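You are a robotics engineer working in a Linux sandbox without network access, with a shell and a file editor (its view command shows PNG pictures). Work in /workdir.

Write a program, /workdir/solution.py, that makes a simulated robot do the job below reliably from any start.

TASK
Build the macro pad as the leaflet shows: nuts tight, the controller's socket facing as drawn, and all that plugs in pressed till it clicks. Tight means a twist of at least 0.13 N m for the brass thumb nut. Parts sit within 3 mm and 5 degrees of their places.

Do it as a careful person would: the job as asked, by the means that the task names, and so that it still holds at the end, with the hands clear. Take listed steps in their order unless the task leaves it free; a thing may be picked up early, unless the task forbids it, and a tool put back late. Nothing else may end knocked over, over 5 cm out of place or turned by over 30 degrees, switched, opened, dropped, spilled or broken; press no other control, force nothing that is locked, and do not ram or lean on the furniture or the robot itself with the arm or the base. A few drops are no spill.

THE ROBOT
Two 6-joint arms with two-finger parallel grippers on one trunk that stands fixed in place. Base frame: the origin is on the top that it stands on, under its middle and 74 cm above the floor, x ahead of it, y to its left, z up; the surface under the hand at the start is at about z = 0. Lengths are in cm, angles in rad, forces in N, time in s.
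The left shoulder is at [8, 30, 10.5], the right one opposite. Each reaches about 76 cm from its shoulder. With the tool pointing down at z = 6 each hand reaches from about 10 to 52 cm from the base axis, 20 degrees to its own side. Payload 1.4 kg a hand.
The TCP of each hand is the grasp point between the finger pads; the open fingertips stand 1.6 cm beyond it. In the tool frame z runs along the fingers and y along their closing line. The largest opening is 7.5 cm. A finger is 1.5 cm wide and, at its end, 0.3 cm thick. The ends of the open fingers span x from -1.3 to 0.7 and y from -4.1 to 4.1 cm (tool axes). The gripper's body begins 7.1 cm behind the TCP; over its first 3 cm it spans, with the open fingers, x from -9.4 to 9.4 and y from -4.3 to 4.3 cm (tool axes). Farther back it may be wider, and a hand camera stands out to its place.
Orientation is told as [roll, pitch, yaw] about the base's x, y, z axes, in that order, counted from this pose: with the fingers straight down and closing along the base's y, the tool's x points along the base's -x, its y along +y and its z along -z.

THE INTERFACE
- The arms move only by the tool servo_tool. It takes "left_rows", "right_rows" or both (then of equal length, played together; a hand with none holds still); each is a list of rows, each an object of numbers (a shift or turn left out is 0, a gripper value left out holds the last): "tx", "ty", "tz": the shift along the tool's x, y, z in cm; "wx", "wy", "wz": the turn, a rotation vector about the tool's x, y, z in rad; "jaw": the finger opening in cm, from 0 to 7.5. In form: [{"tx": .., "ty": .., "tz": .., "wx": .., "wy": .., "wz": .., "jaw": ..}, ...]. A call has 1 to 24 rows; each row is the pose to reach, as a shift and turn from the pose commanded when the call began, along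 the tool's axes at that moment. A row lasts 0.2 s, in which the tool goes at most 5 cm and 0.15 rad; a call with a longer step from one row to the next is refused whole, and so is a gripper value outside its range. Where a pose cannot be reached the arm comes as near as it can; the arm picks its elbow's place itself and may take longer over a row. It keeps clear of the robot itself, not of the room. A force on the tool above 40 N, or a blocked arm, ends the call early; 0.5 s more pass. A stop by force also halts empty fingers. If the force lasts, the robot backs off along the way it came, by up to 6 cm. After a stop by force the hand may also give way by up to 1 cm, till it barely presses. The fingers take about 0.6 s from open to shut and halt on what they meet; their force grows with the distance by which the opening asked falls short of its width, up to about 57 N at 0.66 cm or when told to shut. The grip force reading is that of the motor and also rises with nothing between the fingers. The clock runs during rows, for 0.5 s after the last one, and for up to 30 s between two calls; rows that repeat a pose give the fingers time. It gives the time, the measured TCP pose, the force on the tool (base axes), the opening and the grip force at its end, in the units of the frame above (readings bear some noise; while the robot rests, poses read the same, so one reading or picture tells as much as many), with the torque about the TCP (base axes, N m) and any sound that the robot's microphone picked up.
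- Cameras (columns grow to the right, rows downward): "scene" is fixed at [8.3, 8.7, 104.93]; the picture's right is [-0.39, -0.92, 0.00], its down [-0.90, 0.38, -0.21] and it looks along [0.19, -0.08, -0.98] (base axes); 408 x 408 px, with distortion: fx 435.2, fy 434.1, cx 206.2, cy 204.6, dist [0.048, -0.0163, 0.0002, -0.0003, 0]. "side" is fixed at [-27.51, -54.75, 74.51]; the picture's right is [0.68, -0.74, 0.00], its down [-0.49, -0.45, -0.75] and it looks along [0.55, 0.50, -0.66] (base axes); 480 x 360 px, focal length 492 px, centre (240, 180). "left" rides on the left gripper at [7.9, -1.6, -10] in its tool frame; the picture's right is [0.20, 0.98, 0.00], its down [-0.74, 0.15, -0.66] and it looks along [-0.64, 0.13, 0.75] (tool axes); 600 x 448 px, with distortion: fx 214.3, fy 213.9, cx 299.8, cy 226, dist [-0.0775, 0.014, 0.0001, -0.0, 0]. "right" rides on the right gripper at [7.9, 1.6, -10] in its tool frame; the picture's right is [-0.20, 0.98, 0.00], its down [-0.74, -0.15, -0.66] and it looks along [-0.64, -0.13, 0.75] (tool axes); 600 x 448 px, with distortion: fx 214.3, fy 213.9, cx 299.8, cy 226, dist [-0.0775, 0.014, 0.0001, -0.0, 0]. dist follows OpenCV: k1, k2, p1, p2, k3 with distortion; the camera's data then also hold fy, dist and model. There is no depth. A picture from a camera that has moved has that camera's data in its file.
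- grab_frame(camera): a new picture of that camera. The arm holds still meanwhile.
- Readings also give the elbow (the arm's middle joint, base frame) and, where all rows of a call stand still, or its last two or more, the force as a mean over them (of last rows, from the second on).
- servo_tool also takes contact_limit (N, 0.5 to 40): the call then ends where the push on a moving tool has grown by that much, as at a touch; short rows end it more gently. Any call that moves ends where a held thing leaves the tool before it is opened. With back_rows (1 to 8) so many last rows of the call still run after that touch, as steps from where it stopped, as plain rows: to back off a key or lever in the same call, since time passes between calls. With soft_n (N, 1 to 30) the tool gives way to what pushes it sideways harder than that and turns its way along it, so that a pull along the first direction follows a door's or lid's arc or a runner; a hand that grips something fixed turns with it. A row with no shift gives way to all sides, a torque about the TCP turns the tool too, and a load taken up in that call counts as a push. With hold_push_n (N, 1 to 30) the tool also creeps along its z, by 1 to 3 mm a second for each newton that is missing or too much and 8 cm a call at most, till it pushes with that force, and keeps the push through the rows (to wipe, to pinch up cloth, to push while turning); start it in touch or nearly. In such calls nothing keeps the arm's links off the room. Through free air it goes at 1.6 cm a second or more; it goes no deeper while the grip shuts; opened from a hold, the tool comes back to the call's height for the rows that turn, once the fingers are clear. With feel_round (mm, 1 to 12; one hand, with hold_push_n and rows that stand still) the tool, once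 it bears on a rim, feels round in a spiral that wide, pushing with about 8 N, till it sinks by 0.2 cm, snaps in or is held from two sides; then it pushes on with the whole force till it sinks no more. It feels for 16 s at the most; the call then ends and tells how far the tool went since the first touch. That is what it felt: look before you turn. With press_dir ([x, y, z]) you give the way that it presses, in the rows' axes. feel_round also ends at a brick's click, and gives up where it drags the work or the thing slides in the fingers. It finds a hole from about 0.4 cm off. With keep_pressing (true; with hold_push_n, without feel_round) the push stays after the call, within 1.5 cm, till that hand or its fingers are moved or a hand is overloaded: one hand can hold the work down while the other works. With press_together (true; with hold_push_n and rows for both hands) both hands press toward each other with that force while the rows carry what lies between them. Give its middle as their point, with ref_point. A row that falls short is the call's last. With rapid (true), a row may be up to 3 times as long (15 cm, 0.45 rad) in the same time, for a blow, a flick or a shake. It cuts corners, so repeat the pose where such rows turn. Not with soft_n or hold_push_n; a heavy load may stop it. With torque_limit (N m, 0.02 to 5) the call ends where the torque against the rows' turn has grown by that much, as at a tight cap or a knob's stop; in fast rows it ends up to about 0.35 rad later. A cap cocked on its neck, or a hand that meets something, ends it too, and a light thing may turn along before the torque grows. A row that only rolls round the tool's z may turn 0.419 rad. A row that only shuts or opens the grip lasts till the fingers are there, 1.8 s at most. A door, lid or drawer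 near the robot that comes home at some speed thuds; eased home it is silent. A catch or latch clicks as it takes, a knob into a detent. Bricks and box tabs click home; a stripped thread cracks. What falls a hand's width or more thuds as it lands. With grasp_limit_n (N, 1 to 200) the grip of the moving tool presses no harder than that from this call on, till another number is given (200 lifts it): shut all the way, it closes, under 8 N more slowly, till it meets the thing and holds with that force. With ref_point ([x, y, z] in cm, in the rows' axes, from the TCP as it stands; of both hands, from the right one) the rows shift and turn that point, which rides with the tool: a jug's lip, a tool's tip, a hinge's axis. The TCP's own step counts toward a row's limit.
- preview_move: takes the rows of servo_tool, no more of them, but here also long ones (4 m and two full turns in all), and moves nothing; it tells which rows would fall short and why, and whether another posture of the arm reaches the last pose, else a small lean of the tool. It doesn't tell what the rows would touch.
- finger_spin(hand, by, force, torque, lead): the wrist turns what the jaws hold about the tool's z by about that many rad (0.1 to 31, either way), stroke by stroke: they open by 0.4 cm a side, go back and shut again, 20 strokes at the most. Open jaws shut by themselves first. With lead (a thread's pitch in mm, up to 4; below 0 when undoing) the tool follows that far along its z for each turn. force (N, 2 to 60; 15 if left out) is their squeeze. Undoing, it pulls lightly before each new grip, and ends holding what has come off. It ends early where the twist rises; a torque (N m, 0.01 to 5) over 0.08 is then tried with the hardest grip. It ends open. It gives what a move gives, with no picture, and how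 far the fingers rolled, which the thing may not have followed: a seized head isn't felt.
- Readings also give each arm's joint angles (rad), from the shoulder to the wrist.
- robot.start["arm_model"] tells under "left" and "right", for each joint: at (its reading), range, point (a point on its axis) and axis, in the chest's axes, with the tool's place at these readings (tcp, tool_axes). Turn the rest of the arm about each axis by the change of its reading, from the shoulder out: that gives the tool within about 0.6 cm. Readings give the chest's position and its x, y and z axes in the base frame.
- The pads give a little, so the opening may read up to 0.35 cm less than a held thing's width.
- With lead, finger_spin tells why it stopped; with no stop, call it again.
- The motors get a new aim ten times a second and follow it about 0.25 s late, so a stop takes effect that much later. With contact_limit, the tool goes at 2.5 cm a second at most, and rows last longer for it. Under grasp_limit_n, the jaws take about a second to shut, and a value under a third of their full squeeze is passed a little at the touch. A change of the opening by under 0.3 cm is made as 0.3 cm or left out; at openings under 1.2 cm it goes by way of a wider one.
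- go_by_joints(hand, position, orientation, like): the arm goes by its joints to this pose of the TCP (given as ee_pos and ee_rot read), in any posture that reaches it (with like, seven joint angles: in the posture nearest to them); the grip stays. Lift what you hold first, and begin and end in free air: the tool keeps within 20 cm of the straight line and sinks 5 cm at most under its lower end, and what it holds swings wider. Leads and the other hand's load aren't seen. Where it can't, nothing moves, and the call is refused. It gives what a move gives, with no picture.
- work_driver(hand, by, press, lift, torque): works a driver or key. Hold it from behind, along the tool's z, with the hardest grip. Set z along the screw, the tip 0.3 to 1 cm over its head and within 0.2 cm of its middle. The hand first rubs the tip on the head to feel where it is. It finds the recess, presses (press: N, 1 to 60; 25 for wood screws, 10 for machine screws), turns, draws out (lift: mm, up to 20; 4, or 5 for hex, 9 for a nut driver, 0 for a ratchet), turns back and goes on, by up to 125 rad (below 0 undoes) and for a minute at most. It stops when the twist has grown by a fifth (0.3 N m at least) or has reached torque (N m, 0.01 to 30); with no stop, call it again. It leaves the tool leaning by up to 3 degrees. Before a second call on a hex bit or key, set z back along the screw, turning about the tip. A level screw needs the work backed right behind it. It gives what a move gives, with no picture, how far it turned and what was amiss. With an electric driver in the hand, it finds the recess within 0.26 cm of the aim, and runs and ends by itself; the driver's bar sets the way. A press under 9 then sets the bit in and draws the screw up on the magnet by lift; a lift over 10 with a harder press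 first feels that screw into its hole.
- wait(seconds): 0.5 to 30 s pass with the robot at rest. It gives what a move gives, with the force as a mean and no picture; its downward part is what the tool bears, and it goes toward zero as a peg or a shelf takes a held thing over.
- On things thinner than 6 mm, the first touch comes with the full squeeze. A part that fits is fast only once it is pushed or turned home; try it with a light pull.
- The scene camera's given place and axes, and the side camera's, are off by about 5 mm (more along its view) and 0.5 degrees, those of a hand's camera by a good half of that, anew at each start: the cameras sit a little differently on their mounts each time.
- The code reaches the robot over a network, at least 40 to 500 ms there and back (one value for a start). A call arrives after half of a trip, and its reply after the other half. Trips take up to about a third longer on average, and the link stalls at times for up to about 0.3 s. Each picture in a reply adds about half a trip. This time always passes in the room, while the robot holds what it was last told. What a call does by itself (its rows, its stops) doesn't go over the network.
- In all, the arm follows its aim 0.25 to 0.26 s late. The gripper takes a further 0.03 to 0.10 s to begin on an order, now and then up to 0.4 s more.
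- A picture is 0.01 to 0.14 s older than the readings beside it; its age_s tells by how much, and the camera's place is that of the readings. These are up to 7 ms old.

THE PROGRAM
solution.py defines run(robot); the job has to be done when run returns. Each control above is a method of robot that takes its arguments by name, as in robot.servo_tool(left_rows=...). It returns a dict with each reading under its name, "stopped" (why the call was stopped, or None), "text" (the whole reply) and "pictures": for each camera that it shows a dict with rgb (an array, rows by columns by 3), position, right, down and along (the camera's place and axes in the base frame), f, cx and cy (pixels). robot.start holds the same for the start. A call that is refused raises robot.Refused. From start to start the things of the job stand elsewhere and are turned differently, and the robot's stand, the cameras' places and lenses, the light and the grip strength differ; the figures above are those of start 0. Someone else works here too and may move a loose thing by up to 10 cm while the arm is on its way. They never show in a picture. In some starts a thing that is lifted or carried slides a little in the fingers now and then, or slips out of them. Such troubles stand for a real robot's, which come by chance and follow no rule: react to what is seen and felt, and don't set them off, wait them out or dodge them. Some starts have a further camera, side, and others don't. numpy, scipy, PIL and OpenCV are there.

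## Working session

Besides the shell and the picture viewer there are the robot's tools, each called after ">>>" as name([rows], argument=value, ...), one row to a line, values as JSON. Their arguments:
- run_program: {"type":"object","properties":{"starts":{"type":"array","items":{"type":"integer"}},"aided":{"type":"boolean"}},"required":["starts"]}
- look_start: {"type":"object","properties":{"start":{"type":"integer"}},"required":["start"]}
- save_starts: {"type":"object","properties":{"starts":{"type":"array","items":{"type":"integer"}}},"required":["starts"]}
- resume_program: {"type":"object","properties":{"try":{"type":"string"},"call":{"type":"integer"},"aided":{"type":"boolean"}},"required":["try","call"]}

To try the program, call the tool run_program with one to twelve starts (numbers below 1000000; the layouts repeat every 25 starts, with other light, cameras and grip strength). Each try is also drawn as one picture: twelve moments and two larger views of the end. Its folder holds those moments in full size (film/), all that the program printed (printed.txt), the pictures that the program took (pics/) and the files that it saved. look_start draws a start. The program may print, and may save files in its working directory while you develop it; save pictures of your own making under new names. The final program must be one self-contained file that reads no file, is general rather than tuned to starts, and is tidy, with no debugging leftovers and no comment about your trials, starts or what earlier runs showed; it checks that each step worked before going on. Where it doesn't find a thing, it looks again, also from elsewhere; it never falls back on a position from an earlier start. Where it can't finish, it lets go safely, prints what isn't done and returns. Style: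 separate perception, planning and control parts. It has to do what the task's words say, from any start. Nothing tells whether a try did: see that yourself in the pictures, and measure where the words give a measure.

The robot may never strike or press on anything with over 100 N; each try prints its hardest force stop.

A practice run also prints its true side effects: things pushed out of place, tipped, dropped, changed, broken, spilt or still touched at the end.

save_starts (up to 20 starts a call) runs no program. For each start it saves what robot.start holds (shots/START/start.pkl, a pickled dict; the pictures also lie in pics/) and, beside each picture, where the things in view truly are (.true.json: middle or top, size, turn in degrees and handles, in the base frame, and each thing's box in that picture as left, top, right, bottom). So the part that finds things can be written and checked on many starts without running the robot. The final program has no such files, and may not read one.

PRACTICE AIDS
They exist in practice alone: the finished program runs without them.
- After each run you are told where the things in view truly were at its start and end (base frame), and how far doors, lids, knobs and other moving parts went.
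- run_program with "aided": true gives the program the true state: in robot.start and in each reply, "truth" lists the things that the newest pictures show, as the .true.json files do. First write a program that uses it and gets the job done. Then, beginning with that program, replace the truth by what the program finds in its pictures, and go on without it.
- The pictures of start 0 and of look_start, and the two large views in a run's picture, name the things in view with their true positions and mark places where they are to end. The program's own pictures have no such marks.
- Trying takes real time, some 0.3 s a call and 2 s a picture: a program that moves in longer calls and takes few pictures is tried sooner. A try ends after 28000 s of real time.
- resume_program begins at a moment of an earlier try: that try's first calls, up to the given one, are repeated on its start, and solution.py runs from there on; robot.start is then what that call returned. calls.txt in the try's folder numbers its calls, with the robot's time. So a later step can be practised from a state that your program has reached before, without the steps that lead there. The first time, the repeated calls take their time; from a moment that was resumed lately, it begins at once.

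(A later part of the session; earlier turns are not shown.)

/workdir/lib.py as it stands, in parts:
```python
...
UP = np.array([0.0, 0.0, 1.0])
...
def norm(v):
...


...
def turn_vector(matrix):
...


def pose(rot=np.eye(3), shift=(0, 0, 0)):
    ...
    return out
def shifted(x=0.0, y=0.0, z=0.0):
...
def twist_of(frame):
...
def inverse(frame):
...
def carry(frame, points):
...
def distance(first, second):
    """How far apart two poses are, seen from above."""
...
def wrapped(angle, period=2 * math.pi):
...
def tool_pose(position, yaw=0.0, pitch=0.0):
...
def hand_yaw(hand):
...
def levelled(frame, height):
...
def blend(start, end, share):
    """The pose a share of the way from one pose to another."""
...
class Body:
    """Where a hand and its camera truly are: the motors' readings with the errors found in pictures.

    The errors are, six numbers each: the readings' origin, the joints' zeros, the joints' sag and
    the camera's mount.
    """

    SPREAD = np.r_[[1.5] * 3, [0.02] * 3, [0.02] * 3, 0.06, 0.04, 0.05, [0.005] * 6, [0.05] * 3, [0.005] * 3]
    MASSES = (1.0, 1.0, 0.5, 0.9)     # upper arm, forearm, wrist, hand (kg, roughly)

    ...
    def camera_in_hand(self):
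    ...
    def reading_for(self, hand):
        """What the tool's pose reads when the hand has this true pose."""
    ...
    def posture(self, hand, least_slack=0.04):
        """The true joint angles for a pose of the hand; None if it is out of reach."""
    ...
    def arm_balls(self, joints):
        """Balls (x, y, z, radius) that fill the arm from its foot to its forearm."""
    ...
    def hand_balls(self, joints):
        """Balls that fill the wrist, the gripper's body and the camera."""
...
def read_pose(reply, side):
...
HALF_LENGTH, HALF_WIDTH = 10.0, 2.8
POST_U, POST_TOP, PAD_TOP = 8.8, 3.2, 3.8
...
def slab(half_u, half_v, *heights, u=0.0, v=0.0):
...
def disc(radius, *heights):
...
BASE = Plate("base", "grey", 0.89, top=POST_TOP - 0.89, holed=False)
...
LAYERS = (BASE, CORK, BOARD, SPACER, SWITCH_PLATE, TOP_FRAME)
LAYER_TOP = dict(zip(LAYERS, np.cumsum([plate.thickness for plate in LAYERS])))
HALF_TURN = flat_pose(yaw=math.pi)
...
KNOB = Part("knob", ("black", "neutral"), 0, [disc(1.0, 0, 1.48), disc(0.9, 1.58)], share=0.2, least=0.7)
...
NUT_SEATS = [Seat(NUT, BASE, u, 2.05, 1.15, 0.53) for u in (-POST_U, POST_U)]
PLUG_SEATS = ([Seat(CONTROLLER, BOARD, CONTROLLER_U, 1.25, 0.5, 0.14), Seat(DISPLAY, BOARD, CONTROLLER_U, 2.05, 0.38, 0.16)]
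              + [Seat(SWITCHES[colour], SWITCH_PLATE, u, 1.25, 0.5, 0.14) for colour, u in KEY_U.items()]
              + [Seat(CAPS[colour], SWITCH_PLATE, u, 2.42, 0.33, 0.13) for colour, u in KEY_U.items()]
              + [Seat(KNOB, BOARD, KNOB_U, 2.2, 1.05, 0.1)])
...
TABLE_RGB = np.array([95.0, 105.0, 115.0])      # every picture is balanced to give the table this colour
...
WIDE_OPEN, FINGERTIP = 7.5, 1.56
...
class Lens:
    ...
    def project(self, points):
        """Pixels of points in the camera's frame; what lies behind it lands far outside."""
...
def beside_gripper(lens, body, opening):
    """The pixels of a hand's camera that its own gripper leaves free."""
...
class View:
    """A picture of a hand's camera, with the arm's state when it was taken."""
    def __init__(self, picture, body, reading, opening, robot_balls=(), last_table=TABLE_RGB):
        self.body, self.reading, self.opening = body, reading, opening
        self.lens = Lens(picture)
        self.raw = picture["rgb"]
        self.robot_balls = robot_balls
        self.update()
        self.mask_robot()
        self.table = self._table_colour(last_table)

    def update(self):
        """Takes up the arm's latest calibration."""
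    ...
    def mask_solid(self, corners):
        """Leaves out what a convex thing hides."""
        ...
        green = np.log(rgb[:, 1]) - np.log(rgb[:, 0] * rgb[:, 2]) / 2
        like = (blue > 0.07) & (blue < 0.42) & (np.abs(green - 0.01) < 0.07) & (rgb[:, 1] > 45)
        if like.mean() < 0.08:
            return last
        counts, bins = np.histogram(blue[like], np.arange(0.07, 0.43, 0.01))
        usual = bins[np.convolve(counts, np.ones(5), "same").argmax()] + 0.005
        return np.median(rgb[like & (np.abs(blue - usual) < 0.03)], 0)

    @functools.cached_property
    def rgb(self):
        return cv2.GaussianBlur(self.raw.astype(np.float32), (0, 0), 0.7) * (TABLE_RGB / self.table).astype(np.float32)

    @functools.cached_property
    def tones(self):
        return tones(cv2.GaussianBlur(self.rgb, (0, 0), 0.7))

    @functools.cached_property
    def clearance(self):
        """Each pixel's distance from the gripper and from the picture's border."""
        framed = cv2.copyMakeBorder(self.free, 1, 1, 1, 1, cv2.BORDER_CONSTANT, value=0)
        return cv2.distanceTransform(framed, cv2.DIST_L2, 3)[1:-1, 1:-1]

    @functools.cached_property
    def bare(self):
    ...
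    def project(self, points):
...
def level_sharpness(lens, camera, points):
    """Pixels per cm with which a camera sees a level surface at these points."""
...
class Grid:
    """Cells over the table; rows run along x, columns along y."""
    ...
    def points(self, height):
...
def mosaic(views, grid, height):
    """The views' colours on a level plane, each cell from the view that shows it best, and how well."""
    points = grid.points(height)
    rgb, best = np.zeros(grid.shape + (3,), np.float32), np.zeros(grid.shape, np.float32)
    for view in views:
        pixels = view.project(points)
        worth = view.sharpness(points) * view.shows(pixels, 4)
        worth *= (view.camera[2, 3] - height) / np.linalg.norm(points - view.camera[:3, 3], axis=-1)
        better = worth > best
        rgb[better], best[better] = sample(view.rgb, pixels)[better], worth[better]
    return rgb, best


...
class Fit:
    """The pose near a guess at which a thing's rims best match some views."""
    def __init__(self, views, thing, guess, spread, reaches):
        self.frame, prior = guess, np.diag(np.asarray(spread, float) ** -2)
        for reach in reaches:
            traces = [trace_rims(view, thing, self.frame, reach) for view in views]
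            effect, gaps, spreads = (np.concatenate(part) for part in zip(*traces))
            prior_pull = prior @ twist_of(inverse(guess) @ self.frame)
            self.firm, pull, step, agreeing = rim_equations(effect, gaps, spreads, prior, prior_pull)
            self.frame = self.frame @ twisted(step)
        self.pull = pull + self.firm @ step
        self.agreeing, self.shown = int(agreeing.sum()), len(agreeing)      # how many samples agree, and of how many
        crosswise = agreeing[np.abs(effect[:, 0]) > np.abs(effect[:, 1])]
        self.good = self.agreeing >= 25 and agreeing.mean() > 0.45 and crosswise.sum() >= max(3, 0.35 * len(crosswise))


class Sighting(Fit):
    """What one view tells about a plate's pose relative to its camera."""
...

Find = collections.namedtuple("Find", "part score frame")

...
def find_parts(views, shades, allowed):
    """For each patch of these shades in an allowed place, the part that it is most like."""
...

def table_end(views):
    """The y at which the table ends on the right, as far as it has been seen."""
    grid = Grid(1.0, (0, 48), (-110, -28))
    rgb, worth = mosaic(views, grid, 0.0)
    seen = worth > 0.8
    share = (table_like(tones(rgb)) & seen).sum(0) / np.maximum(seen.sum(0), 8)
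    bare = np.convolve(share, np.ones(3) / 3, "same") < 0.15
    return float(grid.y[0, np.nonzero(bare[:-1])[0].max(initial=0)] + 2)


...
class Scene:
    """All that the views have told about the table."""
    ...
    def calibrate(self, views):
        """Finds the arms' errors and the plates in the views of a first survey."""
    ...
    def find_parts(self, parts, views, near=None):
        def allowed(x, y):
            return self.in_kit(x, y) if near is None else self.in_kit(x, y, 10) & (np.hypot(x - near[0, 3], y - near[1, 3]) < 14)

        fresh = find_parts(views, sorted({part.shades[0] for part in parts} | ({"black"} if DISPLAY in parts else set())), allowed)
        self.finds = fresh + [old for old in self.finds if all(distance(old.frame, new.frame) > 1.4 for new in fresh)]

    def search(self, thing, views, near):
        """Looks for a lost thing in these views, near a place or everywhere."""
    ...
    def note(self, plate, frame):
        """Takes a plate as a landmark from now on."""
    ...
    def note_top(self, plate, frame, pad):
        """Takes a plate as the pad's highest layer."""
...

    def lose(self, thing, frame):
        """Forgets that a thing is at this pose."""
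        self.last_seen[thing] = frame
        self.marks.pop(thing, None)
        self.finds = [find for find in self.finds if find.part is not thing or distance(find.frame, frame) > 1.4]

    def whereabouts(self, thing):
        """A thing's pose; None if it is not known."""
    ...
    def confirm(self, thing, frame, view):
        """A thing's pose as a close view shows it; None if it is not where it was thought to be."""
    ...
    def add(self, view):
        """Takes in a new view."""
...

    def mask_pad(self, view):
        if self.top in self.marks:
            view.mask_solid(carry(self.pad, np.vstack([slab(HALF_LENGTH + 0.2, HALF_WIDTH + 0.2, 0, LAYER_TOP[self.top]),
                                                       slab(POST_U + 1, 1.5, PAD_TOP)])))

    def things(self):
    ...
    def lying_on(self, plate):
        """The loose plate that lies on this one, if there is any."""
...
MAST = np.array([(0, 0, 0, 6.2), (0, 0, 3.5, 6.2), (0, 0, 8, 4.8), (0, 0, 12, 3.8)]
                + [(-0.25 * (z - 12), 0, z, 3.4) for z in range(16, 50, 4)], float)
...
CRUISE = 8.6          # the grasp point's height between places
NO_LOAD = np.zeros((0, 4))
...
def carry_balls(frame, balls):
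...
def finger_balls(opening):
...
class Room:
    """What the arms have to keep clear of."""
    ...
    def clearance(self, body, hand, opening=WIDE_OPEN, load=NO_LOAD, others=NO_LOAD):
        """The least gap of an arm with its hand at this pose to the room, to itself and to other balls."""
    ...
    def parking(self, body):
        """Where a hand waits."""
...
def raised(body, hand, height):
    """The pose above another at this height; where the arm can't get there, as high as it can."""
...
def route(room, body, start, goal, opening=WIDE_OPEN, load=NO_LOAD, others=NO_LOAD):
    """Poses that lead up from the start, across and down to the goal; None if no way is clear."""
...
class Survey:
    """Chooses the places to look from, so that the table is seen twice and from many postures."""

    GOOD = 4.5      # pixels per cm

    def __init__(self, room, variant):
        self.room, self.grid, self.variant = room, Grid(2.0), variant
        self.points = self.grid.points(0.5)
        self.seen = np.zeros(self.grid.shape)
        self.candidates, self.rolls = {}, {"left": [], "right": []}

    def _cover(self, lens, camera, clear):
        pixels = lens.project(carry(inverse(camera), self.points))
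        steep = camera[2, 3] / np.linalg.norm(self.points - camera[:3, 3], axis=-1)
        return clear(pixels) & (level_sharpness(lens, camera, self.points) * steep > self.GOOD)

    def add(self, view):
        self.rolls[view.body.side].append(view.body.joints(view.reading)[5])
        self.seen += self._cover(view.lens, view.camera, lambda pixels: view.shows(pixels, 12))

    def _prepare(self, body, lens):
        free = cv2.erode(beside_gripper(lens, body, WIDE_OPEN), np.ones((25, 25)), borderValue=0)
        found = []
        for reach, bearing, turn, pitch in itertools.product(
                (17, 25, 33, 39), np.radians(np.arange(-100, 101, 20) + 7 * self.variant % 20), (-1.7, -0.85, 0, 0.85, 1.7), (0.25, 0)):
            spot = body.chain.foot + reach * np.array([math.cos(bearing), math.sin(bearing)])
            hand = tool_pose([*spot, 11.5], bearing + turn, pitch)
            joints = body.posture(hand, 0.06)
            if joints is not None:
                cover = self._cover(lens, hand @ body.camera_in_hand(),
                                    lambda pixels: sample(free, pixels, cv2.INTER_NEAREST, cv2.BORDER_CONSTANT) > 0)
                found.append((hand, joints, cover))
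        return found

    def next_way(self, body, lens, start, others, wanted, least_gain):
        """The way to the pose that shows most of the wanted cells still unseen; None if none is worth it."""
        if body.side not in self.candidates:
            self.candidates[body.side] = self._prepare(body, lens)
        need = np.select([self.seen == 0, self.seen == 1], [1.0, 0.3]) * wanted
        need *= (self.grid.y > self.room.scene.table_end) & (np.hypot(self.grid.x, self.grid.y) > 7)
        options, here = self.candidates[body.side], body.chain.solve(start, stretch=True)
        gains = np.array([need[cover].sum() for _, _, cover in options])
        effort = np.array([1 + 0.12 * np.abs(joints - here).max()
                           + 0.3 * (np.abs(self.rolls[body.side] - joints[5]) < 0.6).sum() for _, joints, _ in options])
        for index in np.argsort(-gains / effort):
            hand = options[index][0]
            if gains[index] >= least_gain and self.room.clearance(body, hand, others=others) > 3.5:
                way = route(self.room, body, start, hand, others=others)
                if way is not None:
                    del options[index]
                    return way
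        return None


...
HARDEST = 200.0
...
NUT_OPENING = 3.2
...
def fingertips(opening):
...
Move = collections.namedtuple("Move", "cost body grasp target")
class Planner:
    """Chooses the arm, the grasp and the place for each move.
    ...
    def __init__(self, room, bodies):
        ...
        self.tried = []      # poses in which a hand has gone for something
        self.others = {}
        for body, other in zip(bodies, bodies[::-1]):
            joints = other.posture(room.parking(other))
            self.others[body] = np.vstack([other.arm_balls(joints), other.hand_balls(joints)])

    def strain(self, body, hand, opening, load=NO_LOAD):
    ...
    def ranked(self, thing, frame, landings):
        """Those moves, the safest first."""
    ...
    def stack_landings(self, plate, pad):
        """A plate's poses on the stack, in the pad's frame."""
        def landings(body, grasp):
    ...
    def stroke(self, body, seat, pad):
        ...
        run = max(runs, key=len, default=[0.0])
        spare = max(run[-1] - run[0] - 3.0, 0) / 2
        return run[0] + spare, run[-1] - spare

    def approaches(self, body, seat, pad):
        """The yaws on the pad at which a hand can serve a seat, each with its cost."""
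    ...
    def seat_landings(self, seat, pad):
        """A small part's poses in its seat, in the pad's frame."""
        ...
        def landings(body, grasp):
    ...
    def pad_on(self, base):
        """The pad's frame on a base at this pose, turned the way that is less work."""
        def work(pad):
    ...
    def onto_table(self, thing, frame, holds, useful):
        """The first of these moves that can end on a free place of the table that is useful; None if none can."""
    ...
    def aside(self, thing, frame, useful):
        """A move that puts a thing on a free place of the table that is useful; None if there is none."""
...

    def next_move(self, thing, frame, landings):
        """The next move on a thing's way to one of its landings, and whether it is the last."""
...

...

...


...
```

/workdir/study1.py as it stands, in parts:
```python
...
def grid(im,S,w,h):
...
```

```bash
cd /workdir; cat > src/60_arm.py <<'EOF'
# ================================================================ control: one arm

ROW_KEYS = ("tx", "ty", "tz", "wx", "wy", "wz")


class Trouble(Exception):
    """A step did not work."""


class Arm:
    """One arm, moved to true poses of its hand."""

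    def __init__(self, robot, side):
        self.robot, self.side = robot, side
        self.body = Body(side, robot.start)
        self.other = None
        self.thing = self.grasp = self.held = None      # what it holds, how, and that thing's pose in the hand's frame
        self.clicks = 0                                 # how many have been heard during its moves
        self.table_colour = TABLE_RGB
        self._note(robot.start)

    def _note(self, reply):
        self.reading, self.opening = read_pose(reply, self.side), reply[self.side + "_width"]

    @property
    def hand(self):
        return self.body.hand(self.reading)

    @property
    def load(self):
        return carry_balls(self.held, self.thing.balls) if self.thing else NO_LOAD

    def grips(self):
        """Whether the fingers stand as far apart as they do on the thing of its grasp."""
        return abs(self.opening - self.grasp.width) < 0.25

    def balls(self):
        joints = self.body.joints(self.reading)
        return np.vstack([self.body.arm_balls(joints), self.body.hand_balls(joints),
                          carry_balls(self.hand, finger_balls(self.opening))])

    def view_of(self, picture):
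        balls = np.vstack([self.body.arm_balls(self.body.joints(self.reading)), self.other.balls(), MAST])
        view = View(picture, self.body, self.reading, self.opening, balls, self.table_colour)
        self.table_colour = view.table
        return view

    def look(self):
        return self.view_of(self.robot.grab_frame(camera=self.side)["pictures"][self.side])

    def play(self, rows, **options):
        """Plays rows; True if a limit on the torque ended them."""
        try:
            reply = self.robot.servo_tool(**{self.side + "_rows": rows}, **options)
        except self.robot.Refused as refusal:
            raise Trouble(f"a move was refused: {refusal}")
        self._note(reply)
        self.clicks += any("heard" in line and ("snap" in line or "click" in line) for line in reply["text"].splitlines())
        if self.thing and not self.grips():
            raise Trouble(f"the {self.thing.name} has slipped")
        if reply["stopped"] and not ("torque_limit" in options and "torque" in reply["stopped"]):
            raise Trouble(reply["stopped"])
        return bool(reply["stopped"])

    def _row(self, reading, jaw):
        row = dict(zip(ROW_KEYS, twist_of(inverse(self.reading) @ reading).tolist()))
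        return row if jaw is None else dict(row, jaw=float(jaw))

    def follow(self, hands, jaw=None, stride=4.2, **options):
        """Moves the hand through these poses; the fingers go to the jaw once it has reached the first."""
        steps, last = [], self.reading
        for index, goal in enumerate(map(self.body.reading_for, hands)):
            gap = twist_of(inverse(last) @ goal)
            count = math.ceil(max(norm(gap[:3]) / stride, norm(gap[3:]) / 0.146, 0.5))
            steps += [(blend(last, goal, (i + 1) / count), jaw if index else None) for i in range(count)]
            last = goal
        while steps:
            gap = twist_of(inverse(self.reading) @ steps[0][0])
            count = math.ceil(max(norm(gap[:3]) / 4.9, norm(gap[3:]) / 0.148))
            steps[:0] = [(blend(self.reading, steps[0][0], i / count), None) for i in range(1, count)]
            count = next((i for i, (step, _) in enumerate(steps[:24]) if norm(turn_vector(inverse(self.reading) @ step)) > 3.0), 24)
            batch, steps = steps[:count], steps[count:]
            self.play([self._row(*step) for step in batch], **options)
            if norm(self.reading[:3, 3] - batch[-1][0][:3, 3]) > 4:
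                raise Trouble("the arm did not get there")

    def miss(self, hand, lever=3.0):
        """How far the hand is from a pose, counting a turn by what it does at the lever's end."""
        gap = twist_of(inverse(self.hand) @ hand)
        return math.hypot(norm(gap[:3]), lever * norm(gap[3:]))

    def settle(self, hand, within=0.12, lever=3.0, tries=3):
        """Corrects the hand's pose till it is near enough."""
        for _ in range(tries):
            if self.miss(hand, lever) > within:
                self.follow([hand], stride=1.5)

    def set_jaw(self, opening, **options):
        self.play([{"jaw": float(opening)}], **options)

    def press(self, force):
        """Goes straight down till the hand pushes with this force."""
        self.play([{}] * 4, hold_push_n=force, press_dir=(-self.hand[2, :3]).tolist())

    def nudge(self, shifts):
        """Shifts the hand's aim, one row for each shift (base axes, all from the present aim)."""
        self.play([dict(zip(ROW_KEYS, (self.hand[:3, :3].T @ shift).tolist())) for shift in np.array(shifts, float)])

    def twirl(self, place, yaw, jaw, step, **options):
        """Sets the fingers, then turns the upright hand at a place to a yaw; True if a limit on the torque ended that."""
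        start = hand_yaw(self.hand)
        turn = wrapped(yaw - start)
        hands = [tool_pose(place, start + turn * share) for share in np.linspace(0, 1, math.ceil(abs(turn) / step) + 1)[1:]]
        pause = [] if jaw is None else [{"jaw": jaw}] * 3
        return self.play(pause + [self._row(self.body.reading_for(hand), None) for hand in hands], **options)


EOF
cat > src/65_handler.py <<'EOF'
# ================================================================ control: finding, taking and carrying

HOVER = 6.5      # the grasp point's height for a close look at a small part


class Handler:
    """Finds things, takes them and puts them down."""

    def __init__(self, robot):
        self.right, self.left = self.arms = Arm(robot, "right"), Arm(robot, "left")
        self.right.other, self.left.other = self.left, self.right
        self.scene = Scene([arm.body for arm in self.arms])
        self.room = Room(self.scene)
        self.planner = Planner(self.room, [arm.body for arm in self.arms])
        self.first_views = [arm.view_of(robot.start["pictures"][arm.side]) for arm in self.arms]
        self.tours = itertools.count()

    def arm_with(self, body):
        return next(arm for arm in self.arms if arm.body is body)

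    def travel(self, arm, goal, jaw=None):
        way = route(self.room, arm.body, arm.hand, goal, max(arm.opening, jaw or 0), arm.load, arm.other.balls())
        if way is None:
            raise Trouble("there is no clear way")
        arm.follow(way, jaw)

    def park(self, arm):
        hand = self.room.parking(arm.body)
        if arm.miss(hand) > 4:
            self.travel(arm, hand, WIDE_OPEN)

    def look(self, arm):
        """A new view, from which the scene and the pose of what the hand holds are brought up to date."""
        view = arm.look()
        if arm.thing:
            seen = in_hand(view, arm.thing, view.hand @ arm.held)
            view.shows_load = seen is not None
            if view.shows_load:
                arm.held = inverse(view.hand) @ seen
            view.mask_solid(carry(view.hand @ arm.held, arm.thing.corners))
        self.scene.add(view)
        return view

    def tour(self, look, near=None, views=()):
        """Views of the kit's part of the table, or of what is near a place, taken with both hands in turn."""
        survey, views = Survey(self.room, self.first_views[0].lens, next(self.tours), near), list(views)
        for view in views:
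            survey.add(view)
        for arm, most in ((self.left, 5), (self.right, 11)):
            if survey.concerns(arm.body):
                if arm is self.right or not views:
                    self.park(arm.other)
                for _ in range(most):
                    way = survey.next_way(arm.body, arm.hand, arm.other.balls())
                    if way is None:
                        break
                    arm.follow(way, WIDE_OPEN)
                    views.append(look(arm))
                    survey.add(views[-1])
        return views

    def survey(self):
        """The first look round, which also calibrates the arms."""
        def look(arm):
            views.append(arm.look())
            self.scene.table_end = table_end(views)
            return views[-1]

        views = list(self.first_views)
        self.scene.table_end = table_end(views)
        self.scene.calibrate(self.tour(look, views=views))

    def locate(self, thing):
        """A thing's pose; if that is not known, the thing is sought, first near where it was."""
        scene, near = self.scene, self.scene.last_seen.get(thing)
        if scene.whereabouts(thing) is None and near is not None:
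            scene.search(thing, scene.views[-1:], near)
            if scene.whereabouts(thing) is None:
                scene.search(thing, self.tour(self.look, near), near)
        if scene.whereabouts(thing) is None:
            scene.search(thing, self.tour(self.look), None)
        if scene.whereabouts(thing) is None:
            raise Trouble(f"the {thing.name} is not to be seen")
        return scene.whereabouts(thing)

    def take(self, thing, frame, move):
        """Takes a thing as a move says; gives the arm, or None if the thing is not as the move supposed."""
        arm, grasp = self.arm_with(move.body), move.grasp
        self.park(arm.other)
        self.travel(arm, raised(arm.body, frame @ grasp.hand, CRUISE if thing in LAYERS else HOVER), grasp.opening)
        frame = self.scene.confirm(thing, frame, self.look(arm))
        if frame is None:
            return None
        hand, above, near = (frame @ shifted(z=height) @ grasp.hand for height in (0, 2.6, 1.4))
        self.planner.tried.append(hand)
        arm.grasp = grasp
        arm.follow([above, near], stride=2.0)
        arm.settle(near, 0.1)
        arm.follow([hand], stride=0.7)
        if arm.hand[2, 3] > hand[2, 3] + 0.6:
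            raise Trouble(f"something beside the {thing.name} is in the fingers' way")
        arm.settle(hand, 0.09, tries=2)
        if grasp.touching:
            arm.press(2)
        arm.set_jaw(0, grasp_limit_n=grasp.force)
        if not arm.grips():
            raise Trouble(f"the fingers have missed the {thing.name}")
        arm.thing, arm.held = thing, inverse(grasp.hand)
        arm.held[[0, 2], 3] = (inverse(arm.hand) @ frame)[[0, 2], 3]
        self.scene.lose(thing, frame)
        arm.follow([shifted(z=height) @ arm.hand for height in (0.6, 1.6, 3.4)], stride=1.0)
        self.look(arm)
        return arm

    def let_go(self, arm):
        """Opens the fingers and draws the hand straight up."""
        grasp, arm.thing = arm.grasp, None
        arm.set_jaw(max(grasp.opening, arm.opening), grasp_limit_n=HARDEST)
        arm.grasp, clear = None, shifted(z=2.5) @ arm.hand
        arm.follow([clear, raised(arm.body, clear, HOVER)], stride=2.0)

    def put_down(self, arm, place):
        thing, hand = arm.thing, place @ inverse(arm.held)
        self.travel(arm, shifted(z=3.5) @ hand)
        arm.settle(shifted(z=1.6) @ hand, 0.3, 9.0)
        arm.follow([shifted(z=0.3) @ hand], stride=0.7)
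        arm.press(2)
        self.scene.expect(thing, levelled(arm.hand @ arm.held, thing.rest))
        self.let_go(arm)

    def put_aside(self, thing, frame, move):
        if move is None:
            raise Trouble(f"there is no way to move the {thing.name}")
        arm = self.take(thing, frame, move)
        if arm:
            self.put_down(arm, move.target)

    def uncover(self, thing):
        """A thing's pose, once no loose plate lies on it."""
        for _ in range(4):
            frame, cover = self.locate(thing), self.scene.lying_on(thing) if thing in LAYERS else None
            if cover is None:
                return frame
            frame = self.uncover(cover)
            self.put_aside(cover, frame, self.planner.clearing(cover, frame))
        raise Trouble(f"the {thing.name} is covered")

    def fetch(self, thing, landings):
        """Takes a thing so that it can go to one of its landings, by way of the table if need be; gives arm and landing."""
        for _ in range(6):
            frame = self.uncover(thing)
            move, final = self.planner.next_move(thing, frame, landings)
            arm = self.take(thing, frame, move) if final else self.put_aside(thing, frame, move)
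            if arm:
                return arm, move.target
        raise Trouble(f"the {thing.name} could not be taken")

    def recover(self):
        """Leaves both hands empty and clear of the table, whatever they were doing."""
        for arm in self.arms:
            if arm.thing and arm.grips():
                frame = arm.hand @ arm.held
                move = self.planner.onto_table(arm.thing, frame, [Move(0, arm.body, arm.grasp, None)], lambda place: True)
                self.put_down(arm, move.target if move else self.scene.last_seen[arm.thing])
            elif arm.grasp:
                if arm.thing:
                    self.scene.last_seen[arm.thing] = arm.hand @ arm.held
                self.let_go(arm)
                self.look(arm)


EOF
cat > src/70_job.py <<'EOF'
# ================================================================ control: the job

TOUCH = 4.0                          # N with which a part is set on its seat
SINK = 0.5                           # how far below a seat's rim the hand aims, to rest on it as lightly
PLUG_FORCES = (14.0, 22.0, 30.0)
SPIN_JAW, NUT_TIPS = 1.4, 2.6        # the fingers' opening for running a nut down, and their ends' height meanwhile
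SNUG, TIGHT = 0.08, 0.21             # N m
ATTEMPTS = 5


class Fitter:
    """Feels a small part that an arm holds into its seat."""

    def __init__(self, handler, arm, seat, target):
        self.handler, self.arm, self.seat, self.target = handler, arm, seat, target
        self.pad, self.clicks = handler.scene.pad, arm.clicks

    def offset(self):
        """Where the part is from its seat, in the pad's axes."""
        return carry(inverse(self.pad), (self.arm.hand @ self.arm.held)[:3, 3]) - self.seat.place

    def hand_at(self, across, height):
        return self.pad @ shifted(*across, height) @ self.target @ inverse(self.arm.held)

    def clicked(self):
        return self.arm.clicks > self.clicks

    def sunk(self):
        return self.clicked() or self.offset()[2] < self.seat.rim - min(0.6 * self.seat.drop, 0.28)

    def touch_rim(self, across):
        """Sets the part down a little beside its seat, where its height is known, and so finds how it lies in the hand."""
        arm, seat = self.arm, self.seat
        clear = PAD_TOP + 0.7 - seat.place[2]
        self.handler.travel(arm, self.hand_at(across, clear))
        self.pad = see_pad(self.handler.scene, self.handler.look(arm))
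        arm.settle(self.hand_at(across, clear - 0.5), 0.1)
        arm.follow([self.hand_at(across, seat.rim + 0.3)], stride=0.7)
        arm.press(TOUCH)
        view = self.handler.look(arm)
        self.pad = see_pad(self.handler.scene, view)
        error = self.offset()[2] - seat.rim
        if not (seat.drop > 0.5 and error < -0.35):
            ray = arm.held[:3, 3] - arm.body.camera_in_hand()[:3, 3]
            arm.held = shifted(*ray * error / ray[2]) @ arm.held

    def seek(self, search, hops):
        """Hops about the seat till the part sinks into it; False if it does not."""
        arm, lift = self.arm, 0.4 + min(self.seat.drop, 0.6)
        aim, lags = np.zeros(2), []      # how far the hand's aim has been shifted, and how the part stood from that
        for _ in range(hops):
            if self.sunk():
                break
            search.missed(self.offset()[:2])
            lags.append(self.offset()[:2] - aim)
            shift = search.best() - np.mean(lags[1:][-3:] or lags, 0) - aim
            aim, across = aim + shift, self.pad[:2, :2] @ shift
            arm.nudge([(0, 0, SINK + lift)] + [(*across, z) for z in (SINK + lift, SINK + lift - 0.1, SINK, SINK / 2, 0, 0)])
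            if self.seat.part is KNOB and not self.sunk():
                arm.nudge(list(disc(0.45, 0)[::3]) + [(0, 0, 0)])
        return self.sunk()

    def press_home(self):
        """Presses till the part clicks; False if it does not."""
        for force in PLUG_FORCES:
            if not self.clicked():
                self.arm.press(force)
        self.arm.press(1)
        return self.clicked()


def see_pad(scene, view):
    pad = scene.pad_in(view)
    if pad is None:
        raise Trouble("the pad is not where it was")
    return pad


class Builder:
    """The leaflet's steps."""

    def __init__(self, robot):
        self.handler = Handler(robot)
        self.scene, self.planner = self.handler.scene, self.handler.planner
        self.finds = collections.defaultdict(list)      # layer: how far from their places its seats were found

    def steps(self):
        steps = [("look round", self.handler.survey, ()), ("set up the base", self.set_up_base, ())]
        steps += [(f"lay the {plate.name}", self.lay, (plate,)) for plate in LAYERS[1:]]
        steps.append(("look for the small parts", self.take_stock, ()))
        for which, seat in zip(("first", "second"), NUT_SEATS):
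            steps += [(f"start the {which} nut", self.start_nut, (seat,)), (f"tighten the {which} nut", self.tighten, (seat,))]
        return steps + [(f"plug in the {seat.part.name}", self.plug, (seat,)) for seat in PLUG_SEATS]

    def pad(self):
        self.handler.locate(self.scene.top)
        return self.scene.pad

    def set_up_base(self):
        """Leaves the base where it stands if the hands can work there, and moves it if not."""
        for _ in range(4):
            base = self.handler.uncover(BASE)
            move = self.planner.resiting(base)
            if move is None:
                return self.scene.note_top(BASE, base, self.planner.pad_on(base))
            self.handler.put_aside(BASE, base, move)
            self.handler.look(self.handler.arm_with(move.body))
        raise Trouble("there is no place for the base")

    def take_stock(self):
        self.scene.take_stock(self.handler.tour(self.handler.look))

    def look_past(self, arm, target):
        """The pad's frame, seen from beside it, since the plate in the hand would hide it."""
        hand, across = self.scene.pad @ target @ inverse(arm.held), self.scene.pad[:3, 1]
        away = np.sign(across @ (hand[:3, 3] - (hand @ arm.body.camera_in_hand())[:3, 3]))
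        spots = [raised(arm.body, shifted(*across * away * shift) @ hand, 7.5) for shift in (6, -7.5, 4, -5, 0)]
        self.handler.travel(arm, max(spots, key=lambda spot: min(
            self.handler.room.clearance(arm.body, spot, arm.opening, arm.load, arm.other.balls()), 1.0) + min(spot[2, 3], 7.0)))
        return see_pad(self.scene, self.handler.look(arm))

    def thread(self, arm, target, across):
        """Lowers the plate in the hand over the posts; gives the pad's frame, or None if the plate stays on top of them."""
        plate, pad = arm.thing, self.look_past(arm, target)
        hand, entry = pad @ shifted(*across) @ target @ inverse(arm.held), POST_TOP - LAYER_TOP[plate] + plate.thickness
        arm.follow([raised(arm.body, hand, 7.5), shifted(z=entry + 1.0) @ hand], stride=2.0)
        arm.settle(shifted(z=entry + 0.6) @ hand, 0.12, 9.0)
        arm.follow([shifted(z=entry - 0.9) @ hand], stride=0.5)
        view = self.handler.look(arm)
        holes = carry(view.hand @ arm.held, [(u, 0, -plate.thickness) for u in (-POST_U, POST_U)])
        return pad if view.shows_load and holes[:, 2].max() < POST_TOP - 0.35 else None

    def lay(self, plate):
        arm, target = self.handler.fetch(plate, self.planner.stack_landings(plate, self.pad()))
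        for across in ((0, 0), (0, 0), (0.12, 0), (-0.12, 0), (0, 0.12), (0, -0.12)):
            pad = self.thread(arm, target, across)
            if pad is not None:
                break
        else:
            raise Trouble(f"the {plate.name} does not go over the posts")
        tips = carry(arm.hand, fingertips(arm.opening))[:, 2].min()
        room = min(tips - LAYER_TOP[self.scene.top], (arm.hand @ arm.held)[2, 3] - LAYER_TOP[plate]) - 0.1
        if room > 0.15:
            arm.follow([shifted(z=-room) @ arm.hand], stride=0.5)
        self.scene.last_seen[plate] = pad @ target
        self.handler.let_go(arm)
        if not self.scene.note_laid(plate, pad @ target, pad, self.handler.look(arm)):
            raise Trouble(f"the {plate.name} does not lie flat on the stack")

    def insert(self, seat, finish):
        """Brings a part into the mouth of its seat, and has the work finished from there."""
        arm, target = self.handler.fetch(seat.part, self.planner.seat_landings(seat, self.pad()))
        fitter, finds = Fitter(self.handler, arm, seat, target), self.finds[seat.layer]
        middle = np.sum(finds + [(0, 0)], 0) / (len(finds) + 1)
        for side in (1, -1, 1):
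            fitter.touch_rim(middle + [0, 0.35 * side])
            if fitter.seek(SeatSearch(middle), 14):
                found = fitter.offset()[:2]
                if finish(fitter):
                    finds.append(found)
                    return self.handler.let_go(arm)
        raise Trouble(f"the {seat.part.name} does not go into its seat")

    def plug(self, seat):
        self.insert(seat, Fitter.press_home)

    def start_nut(self, seat):
        def screw_on(fitter):
            arm = fitter.arm
            low, _ = self.planner.stroke(arm.body, seat, fitter.pad)
            arm.press(TOUCH)
            arm.twirl(arm.hand[:3, 3], low, None, 0.14, hold_push_n=TOUCH)
            return True

        self.insert(seat, screw_on)

    def reach_nut(self, arm, seat, yaw):
        """Sets the open fingers round a nut on its post; gives the grasp point's place."""
        tips = [seat.place[0], 0, NUT_TIPS + FINGERTIP]
        self.handler.travel(arm, tool_pose(carry(self.scene.pad, tips) + 2.2 * UP, yaw), NUT_OPENING)
        place = carry(see_pad(self.scene, self.handler.look(arm)), tips)
        arm.settle(tool_pose(place + 1.7 * UP, yaw), 0.15)
        arm.follow([tool_pose(place, yaw)], stride=0.7)
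        return place

    def tighten(self, seat):
        """Runs a nut down in quick strokes, then pulls it tight in slow ones with the hardest grip."""
        pad = self.pad()
        arm = min(self.handler.arms, key=lambda arm: min(self.planner.approaches(arm.body, seat, pad), default=(math.inf,))[0]
                  + 0.02 * distance(arm.hand, pad))
        low, high = self.planner.stroke(arm.body, seat, pad)
        self.handler.park(arm.other)
        snug, pulls = False, 0
        for stroke in range(int(75 / (high - low))):
            if stroke % 6 == 0:
                place = self.reach_nut(arm, seat, high)
            arm.settle(tool_pose(place, high), tries=2)
            if snug:
                arm.set_jaw(0)
                snug = arm.twirl(arm.hand[:3, 3], high - 1.1, None, 0.05, torque_limit=TIGHT)
                pulls = pulls + 1 if snug else 0
            else:
                snug = arm.twirl(place, low, SPIN_JAW, 0.36, rapid=True, torque_limit=SNUG)
            arm.set_jaw(NUT_OPENING)
            if pulls == 2:
                return arm.follow([shifted(z=2.5) @ arm.hand])
            arm.twirl(place, high, None, 0.36, rapid=True)
        raise Trouble("the nut does not get tight")

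    def attempt(self, step, arguments):
        """Does a step, clearing up and trying again after a trouble; gives the last trouble if it never works."""
        trouble = None
        for _ in range(ATTEMPTS):
            try:
                self.handler.recover()
                step(*arguments)
                return None
            except Trouble as latest:
                trouble = latest
        return trouble

    def withdraw(self):
        for arm in self.handler.arms:
            self.handler.park(arm)


def run(robot):
    builder = Builder(robot)
    steps = builder.steps()
    for index, (name, step, arguments) in enumerate(steps):
        trouble = builder.attempt(step, arguments)
        if trouble:
            print(f"Could not {name}: {trouble}.")
            print("Not done:", "; ".join(name for name, _, _ in steps[index:]))
            break
    else:
        print("The macro pad is built.")
    trouble = builder.attempt(builder.withdraw, ())
    if trouble:
        print(f"Could not withdraw the hands: {trouble}.")
EOF
python3 - <<'EOF'
import re
def sub(f,a,b,n=1):
    s=open(f).read(); assert s.count(a)>=1,(f,a); open(f,'w').write(s.replace(a,b) if n==0 else s.replace(a,b,n))
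# views
sub('src/30_view.py','''        self.robot_balls = robot_balls
        self.update()''','''        self.robot_balls = robot_balls
        self.shows_load = False      # whether what the hand holds was made out in it
        self.update()''')
# fit verdicts
sub('src/32_plates.py','''        self.good = self.agreeing >= 25 and agreeing.mean() > 0.45 and crosswise.sum() >= max(3, 0.35 * len(crosswise))
''','''        self.good = self.agreeing >= 25 and agreeing.mean() > 0.45 and crosswise.sum() >= max(3, 0.35 * len(crosswise))
        self.refuted = self.shown >= 50 and (agreeing.mean() < 0.3 or len(crosswise) >= 20 and crosswise.mean() < 0.15)
''')
sub('src/33_parts.py','''Find = collections''','''IN_HAND = np.array([0.2, 0.2, 0.03, 0.02, 0.02, 0.04])        # the same in the fingers

Find = collections''')
sub('src/33_parts.py','''

IN_HAND''','''
IN_HAND''')
s=open('src/33_parts.py').read().rstrip('\n')+'''


def in_hand(view, thing, guess):
    """The pose of a thing in the fingers; None if the view does not show it well."""
    if thing in LAYERS:
        fit = Sighting(view, thing, guess, 0.3)
        return fit.frame if fit.good else None
    fit = Fit([view], thing, guess, IN_HAND, (5, 3, 2, 2))
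    return fit.frame if fit.agreeing >= max(7, 0.65 * fit.shown) else None


'''
open('src/33_parts.py','w').write(s)
# scene
sub('src/40_scene.py','''    def lose(self, thing, frame):''','''    def note_laid(self, plate, frame, pad, view):
        """Takes a plate as the pad's highest layer if the view shows it at this pose; False if it does not."""
        sighting = Sighting(view, plate, frame, 0.3)
        gap = twist_of(inverse(frame) @ sighting.frame)
        if not sighting.good or norm(gap[:2]) > 0.4 or gap[2] > 0.3 or norm(gap[3:5]) > 0.04:
            return False
        seen = levelled(sighting.frame, frame[2, 3])
        self.note_top(plate, seen, blend(pad, seen @ inverse(frame) @ pad, 0.5))
        return True

    def expect(self, thing, frame):
        """Notes that a thing has been put at this pose."""
        if thing in LAYERS:
            self.note(thing, frame)
        else:
            self.finds.append(Find(thing, 1.0, frame))

    def lose(self, thing, frame):''')
sub('src/40_scene.py','''    def mask_pad(self, view):
        if self.top in self.marks:
            view.mask_solid(carry(self.pad, np.vstack([slab(HALF_LENGTH + 0.2, HALF_WIDTH + 0.2, 0, LAYER_TOP[self.top]),
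                                                       slab(POST_U + 1, 1.5, PAD_TOP)])))
''','''    def pad_in(self, view):
        """The pad's frame as one view shows it; None if the pad is not where it was."""
        frame = self.marks[self.top].frame
        fit = Fit([view], self.top, frame, ON_PAD, (6, 4, 3, 2, 2))
        if fit.refuted:
            self.lose(self.top, frame)
            return None
        if fit.good and norm(twist_of(inverse(frame) @ fit.frame) * [1, 1, 0, 0, 0, 8]) > 0.3:
            self.note(self.top, fit.frame)
        return levelled(fit.frame, fit.frame[2, 3]) @ self.pad_in_top

    def mask_pad(self, view):
        if self.top in self.marks:
            view.mask_solid(carry(self.pad, np.vstack([slab(HALF_LENGTH + 0.2, HALF_WIDTH + 0.2, 0, LAYER_TOP[self.top]),
                                                       slab(POST_U + 1, 1.5, PAD_TOP)])))
''')
sub('src/40_scene.py','''        fresh = find_parts(views''','''        for view in views:
            self.mask_pad(view)
        fresh = find_parts(views''')
sub('src/40_scene.py','''def table_end(views):''','''ON_PAD = np.array([0.2, 0.2, 0.05, 0.003, 0.003, 0.01])      # how far the pad may be from where it was last seen


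def table_end(views):''')
# survey
sub('src/50_room.py','''    def __init__(self, room, variant):
        self.room, self.grid, self.variant = room, Grid(2.0), variant
        self.points = self.grid.points(0.5)
        self.seen = np.zeros(self.grid.shape)
        self.candidates, self.rolls = {}, {"left": [], "right": []}

    def _cover(self, lens, camera, clear):
        pixels = lens.project(carry(inverse(camera), self.points))
        steep = camera[2, 3] / np.linalg.norm(self.points - camera[:3, 3], axis=-1)
        return clear(pixels) & (level_sharpness(lens, camera, self.points) * steep > self.GOOD)
''','''    LEAST_GAIN = {"left": 4, "right": 14}      # cells

    def __init__(self, room, lens, variant, near=None):
        self.room, self.lens, self.variant, self.grid = room, lens, variant, Grid(2.0)
        self.points = self.grid.points(0.5)
        x, y = self.grid.x, self.grid.y
        wanted = (x > 1) & (x < 54) & (y < min(28, room.scene.kit_end)) if near is None else np.hypot(x - near[0, 3], y - near[1, 3]) < 13
        wanted &= np.hypot(x, y) > 7
        self.wanted = {"left": wanted & (y > -6), "right": wanted & (y < 8)}
        self.seen = np.zeros(self.grid.shape)
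        self.candidates, self.rolls = {}, {"left": [], "right": []}

    def concerns(self, body):
        return self.wanted[body.side].sum() > 20

    def _cover(self, camera, clear):
        pixels = self.lens.project(carry(inverse(camera), self.points))
        steep = camera[2, 3] / np.linalg.norm(self.points - camera[:3, 3], axis=-1)
        return clear(pixels) & (level_sharpness(self.lens, camera, self.points) * steep > self.GOOD)
''')
sub('src/50_room.py','''# pixels per cm

    LEAST''','''# pixels per cm
    LEAST''')
sub('src/50_room.py','self._cover(view.lens, view.camera,','self._cover(view.camera,')
sub('src/50_room.py','''    def _prepare(self, body, lens):
        free = cv2.erode(beside_gripper(lens, body''','''    def _prepare(self, body):
        free = cv2.erode(beside_gripper(self.lens, body''')
sub('src/50_room.py','self._cover(lens, hand @','self._cover(hand @')
sub('src/50_room.py','def next_way(self, body, lens, start, others, wanted, least_gain):','def next_way(self, body, start, others):')
sub('src/50_room.py','self._prepare(body, lens)','self._prepare(body)')
sub('src/50_room.py','''[1.0, 0.3]) * wanted
        need *= (self.grid.y > self.room.scene.table_end) & (np.hypot(self.grid.x, self.grid.y) > 7)
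''','''[1.0, 0.3]) * self.wanted[body.side]
        need *= self.grid.y > self.room.scene.table_end
''')
sub('src/50_room.py','gains[index] >= least_gain','gains[index] >= self.LEAST_GAIN[body.side]')
# planner
sub('src/55_grasps.py','''        self.others = {}
        for body, other in zip(bodies, bodies[::-1]):
            joints = other.posture(room.parking(other))
            self.others[body] = np.vstack([other.arm_balls(joints), other.hand_balls(joints)])
''','''
    @functools.cached_property
    def others(self):
        """For each arm's body, the balls of the other arm as it waits."""
        postures = {body: body.posture(self.room.parking(body), 0) for body in self.bodies}
        return {body: np.vstack([other.arm_balls(postures[other]), other.hand_balls(postures[other])])
                for body, other in zip(self.bodies, self.bodies[::-1])}
''')
sub('src/55_grasps.py','run[-1] - run[0] - 3.0, 0)','run[-1] - run[0] - 2.9, 0)')
s=open('src/55_grasps.py').read(); i=s.index('    def next_move(')
s=s[:i]+'''    def leads_to(self, thing, landings):
        """Tells of a place whether a thing can be taken from there straight to one of its landings."""
        return lambda place: any(move.cost < 1.5 for move in self.moves(thing, place, landings))

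    def inward(self, thing, frame):
        """A move that brings a thing nearer to where both hands reach; None if there is none."""
        return self.aside(thing, frame, lambda place: abs(place[1, 3]) < abs(frame[1, 3]) - 4 and 18 < place[0, 3] < 36)

    def next_move(self, thing, frame, landings):
        """The next move on a thing's way to one of its landings, and whether it is the last."""
        moves = self.ranked(thing, frame, landings)
        if moves and moves[0].cost < 4.0:
            return moves[0], True
        relay = self.aside(thing, frame, self.leads_to(thing, landings))
        if moves and (relay is None or relay.cost + 1.5 > moves[0].cost):
            return moves[0], True
        return relay or self.inward(thing, frame), False

    def clearing(self, plate, frame):
        """A move that gets a plate out of the way; None if there is none."""
        handy = self.scene.top and self.aside(plate, frame, self.leads_to(plate, self.stack_landings(plate, self.scene.pad)))
        return handy or self.aside(plate, frame, lambda place: True)

    def resiting(self, base):
        """A move that brings the base to where the hands can work better; None if it had best stay."""
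        def hardship(place):
            return min(self.hardship(levelled(place, 0) @ turn) for turn in (np.eye(4), HALF_TURN))

        here = hardship(base)
        if here < 1.5:
            return None
        move = self.aside(BASE, base, lambda place: self.hardship(levelled(place, 0)) < 0.8)
        return move if move or here < math.inf else self.aside(BASE, base, lambda place: hardship(place) < math.inf)


class SeatSearch:
    """Where a seat may be, given the places at which the part has not sunk into it."""

    def __init__(self, middle):
        span = np.arange(-0.6, 0.61, 0.03)
        self.places = np.stack(np.meshgrid(span, span), -1) + middle
        square = span ** 2 + span[:, None] ** 2
        self.chance = sum(np.exp(-square / (2 * spread ** 2)) / spread ** 2 for spread in (0.08, 0.18))

    def missed(self, place):
        self.chance *= 1 - 0.85 * np.exp(-(np.linalg.norm(self.places - place, axis=-1) / 0.1) ** 4)

    def best(self):
        return self.places.reshape(-1, 2)[cv2.GaussianBlur(self.chance, (0, 0), 2.5).argmax()]


'''
open('src/55_grasps.py','w').write(s)
EOF
./build.sh; wc -l lib.py
python3 - <<'EOF'
import pickle,lib
vs,fr=pickle.load(open('/workdir/v/fine0.pkl','rb')); print(len(vs),vars(vs[0]).keys(), vars(vs[0].body).keys())
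import glob; print(glob.glob('/workdir/runs/00[89]*/views.pkl')[:3])
EOF
```

```text
2291 lib.py
21 dict_keys(['body', 'joints', 'opening', 'lens', 'raw', 'hand', 'camera', 'free', 'table', 'reading']) dict_keys(['side', 'chain', 'mount', 'errors', 'finger_shift'])
['/workdir/runs/009_start13/views.pkl', '/workdir/runs/008_start7/views.pkl', '/workdir/runs/009_start3/views.pkl']
```

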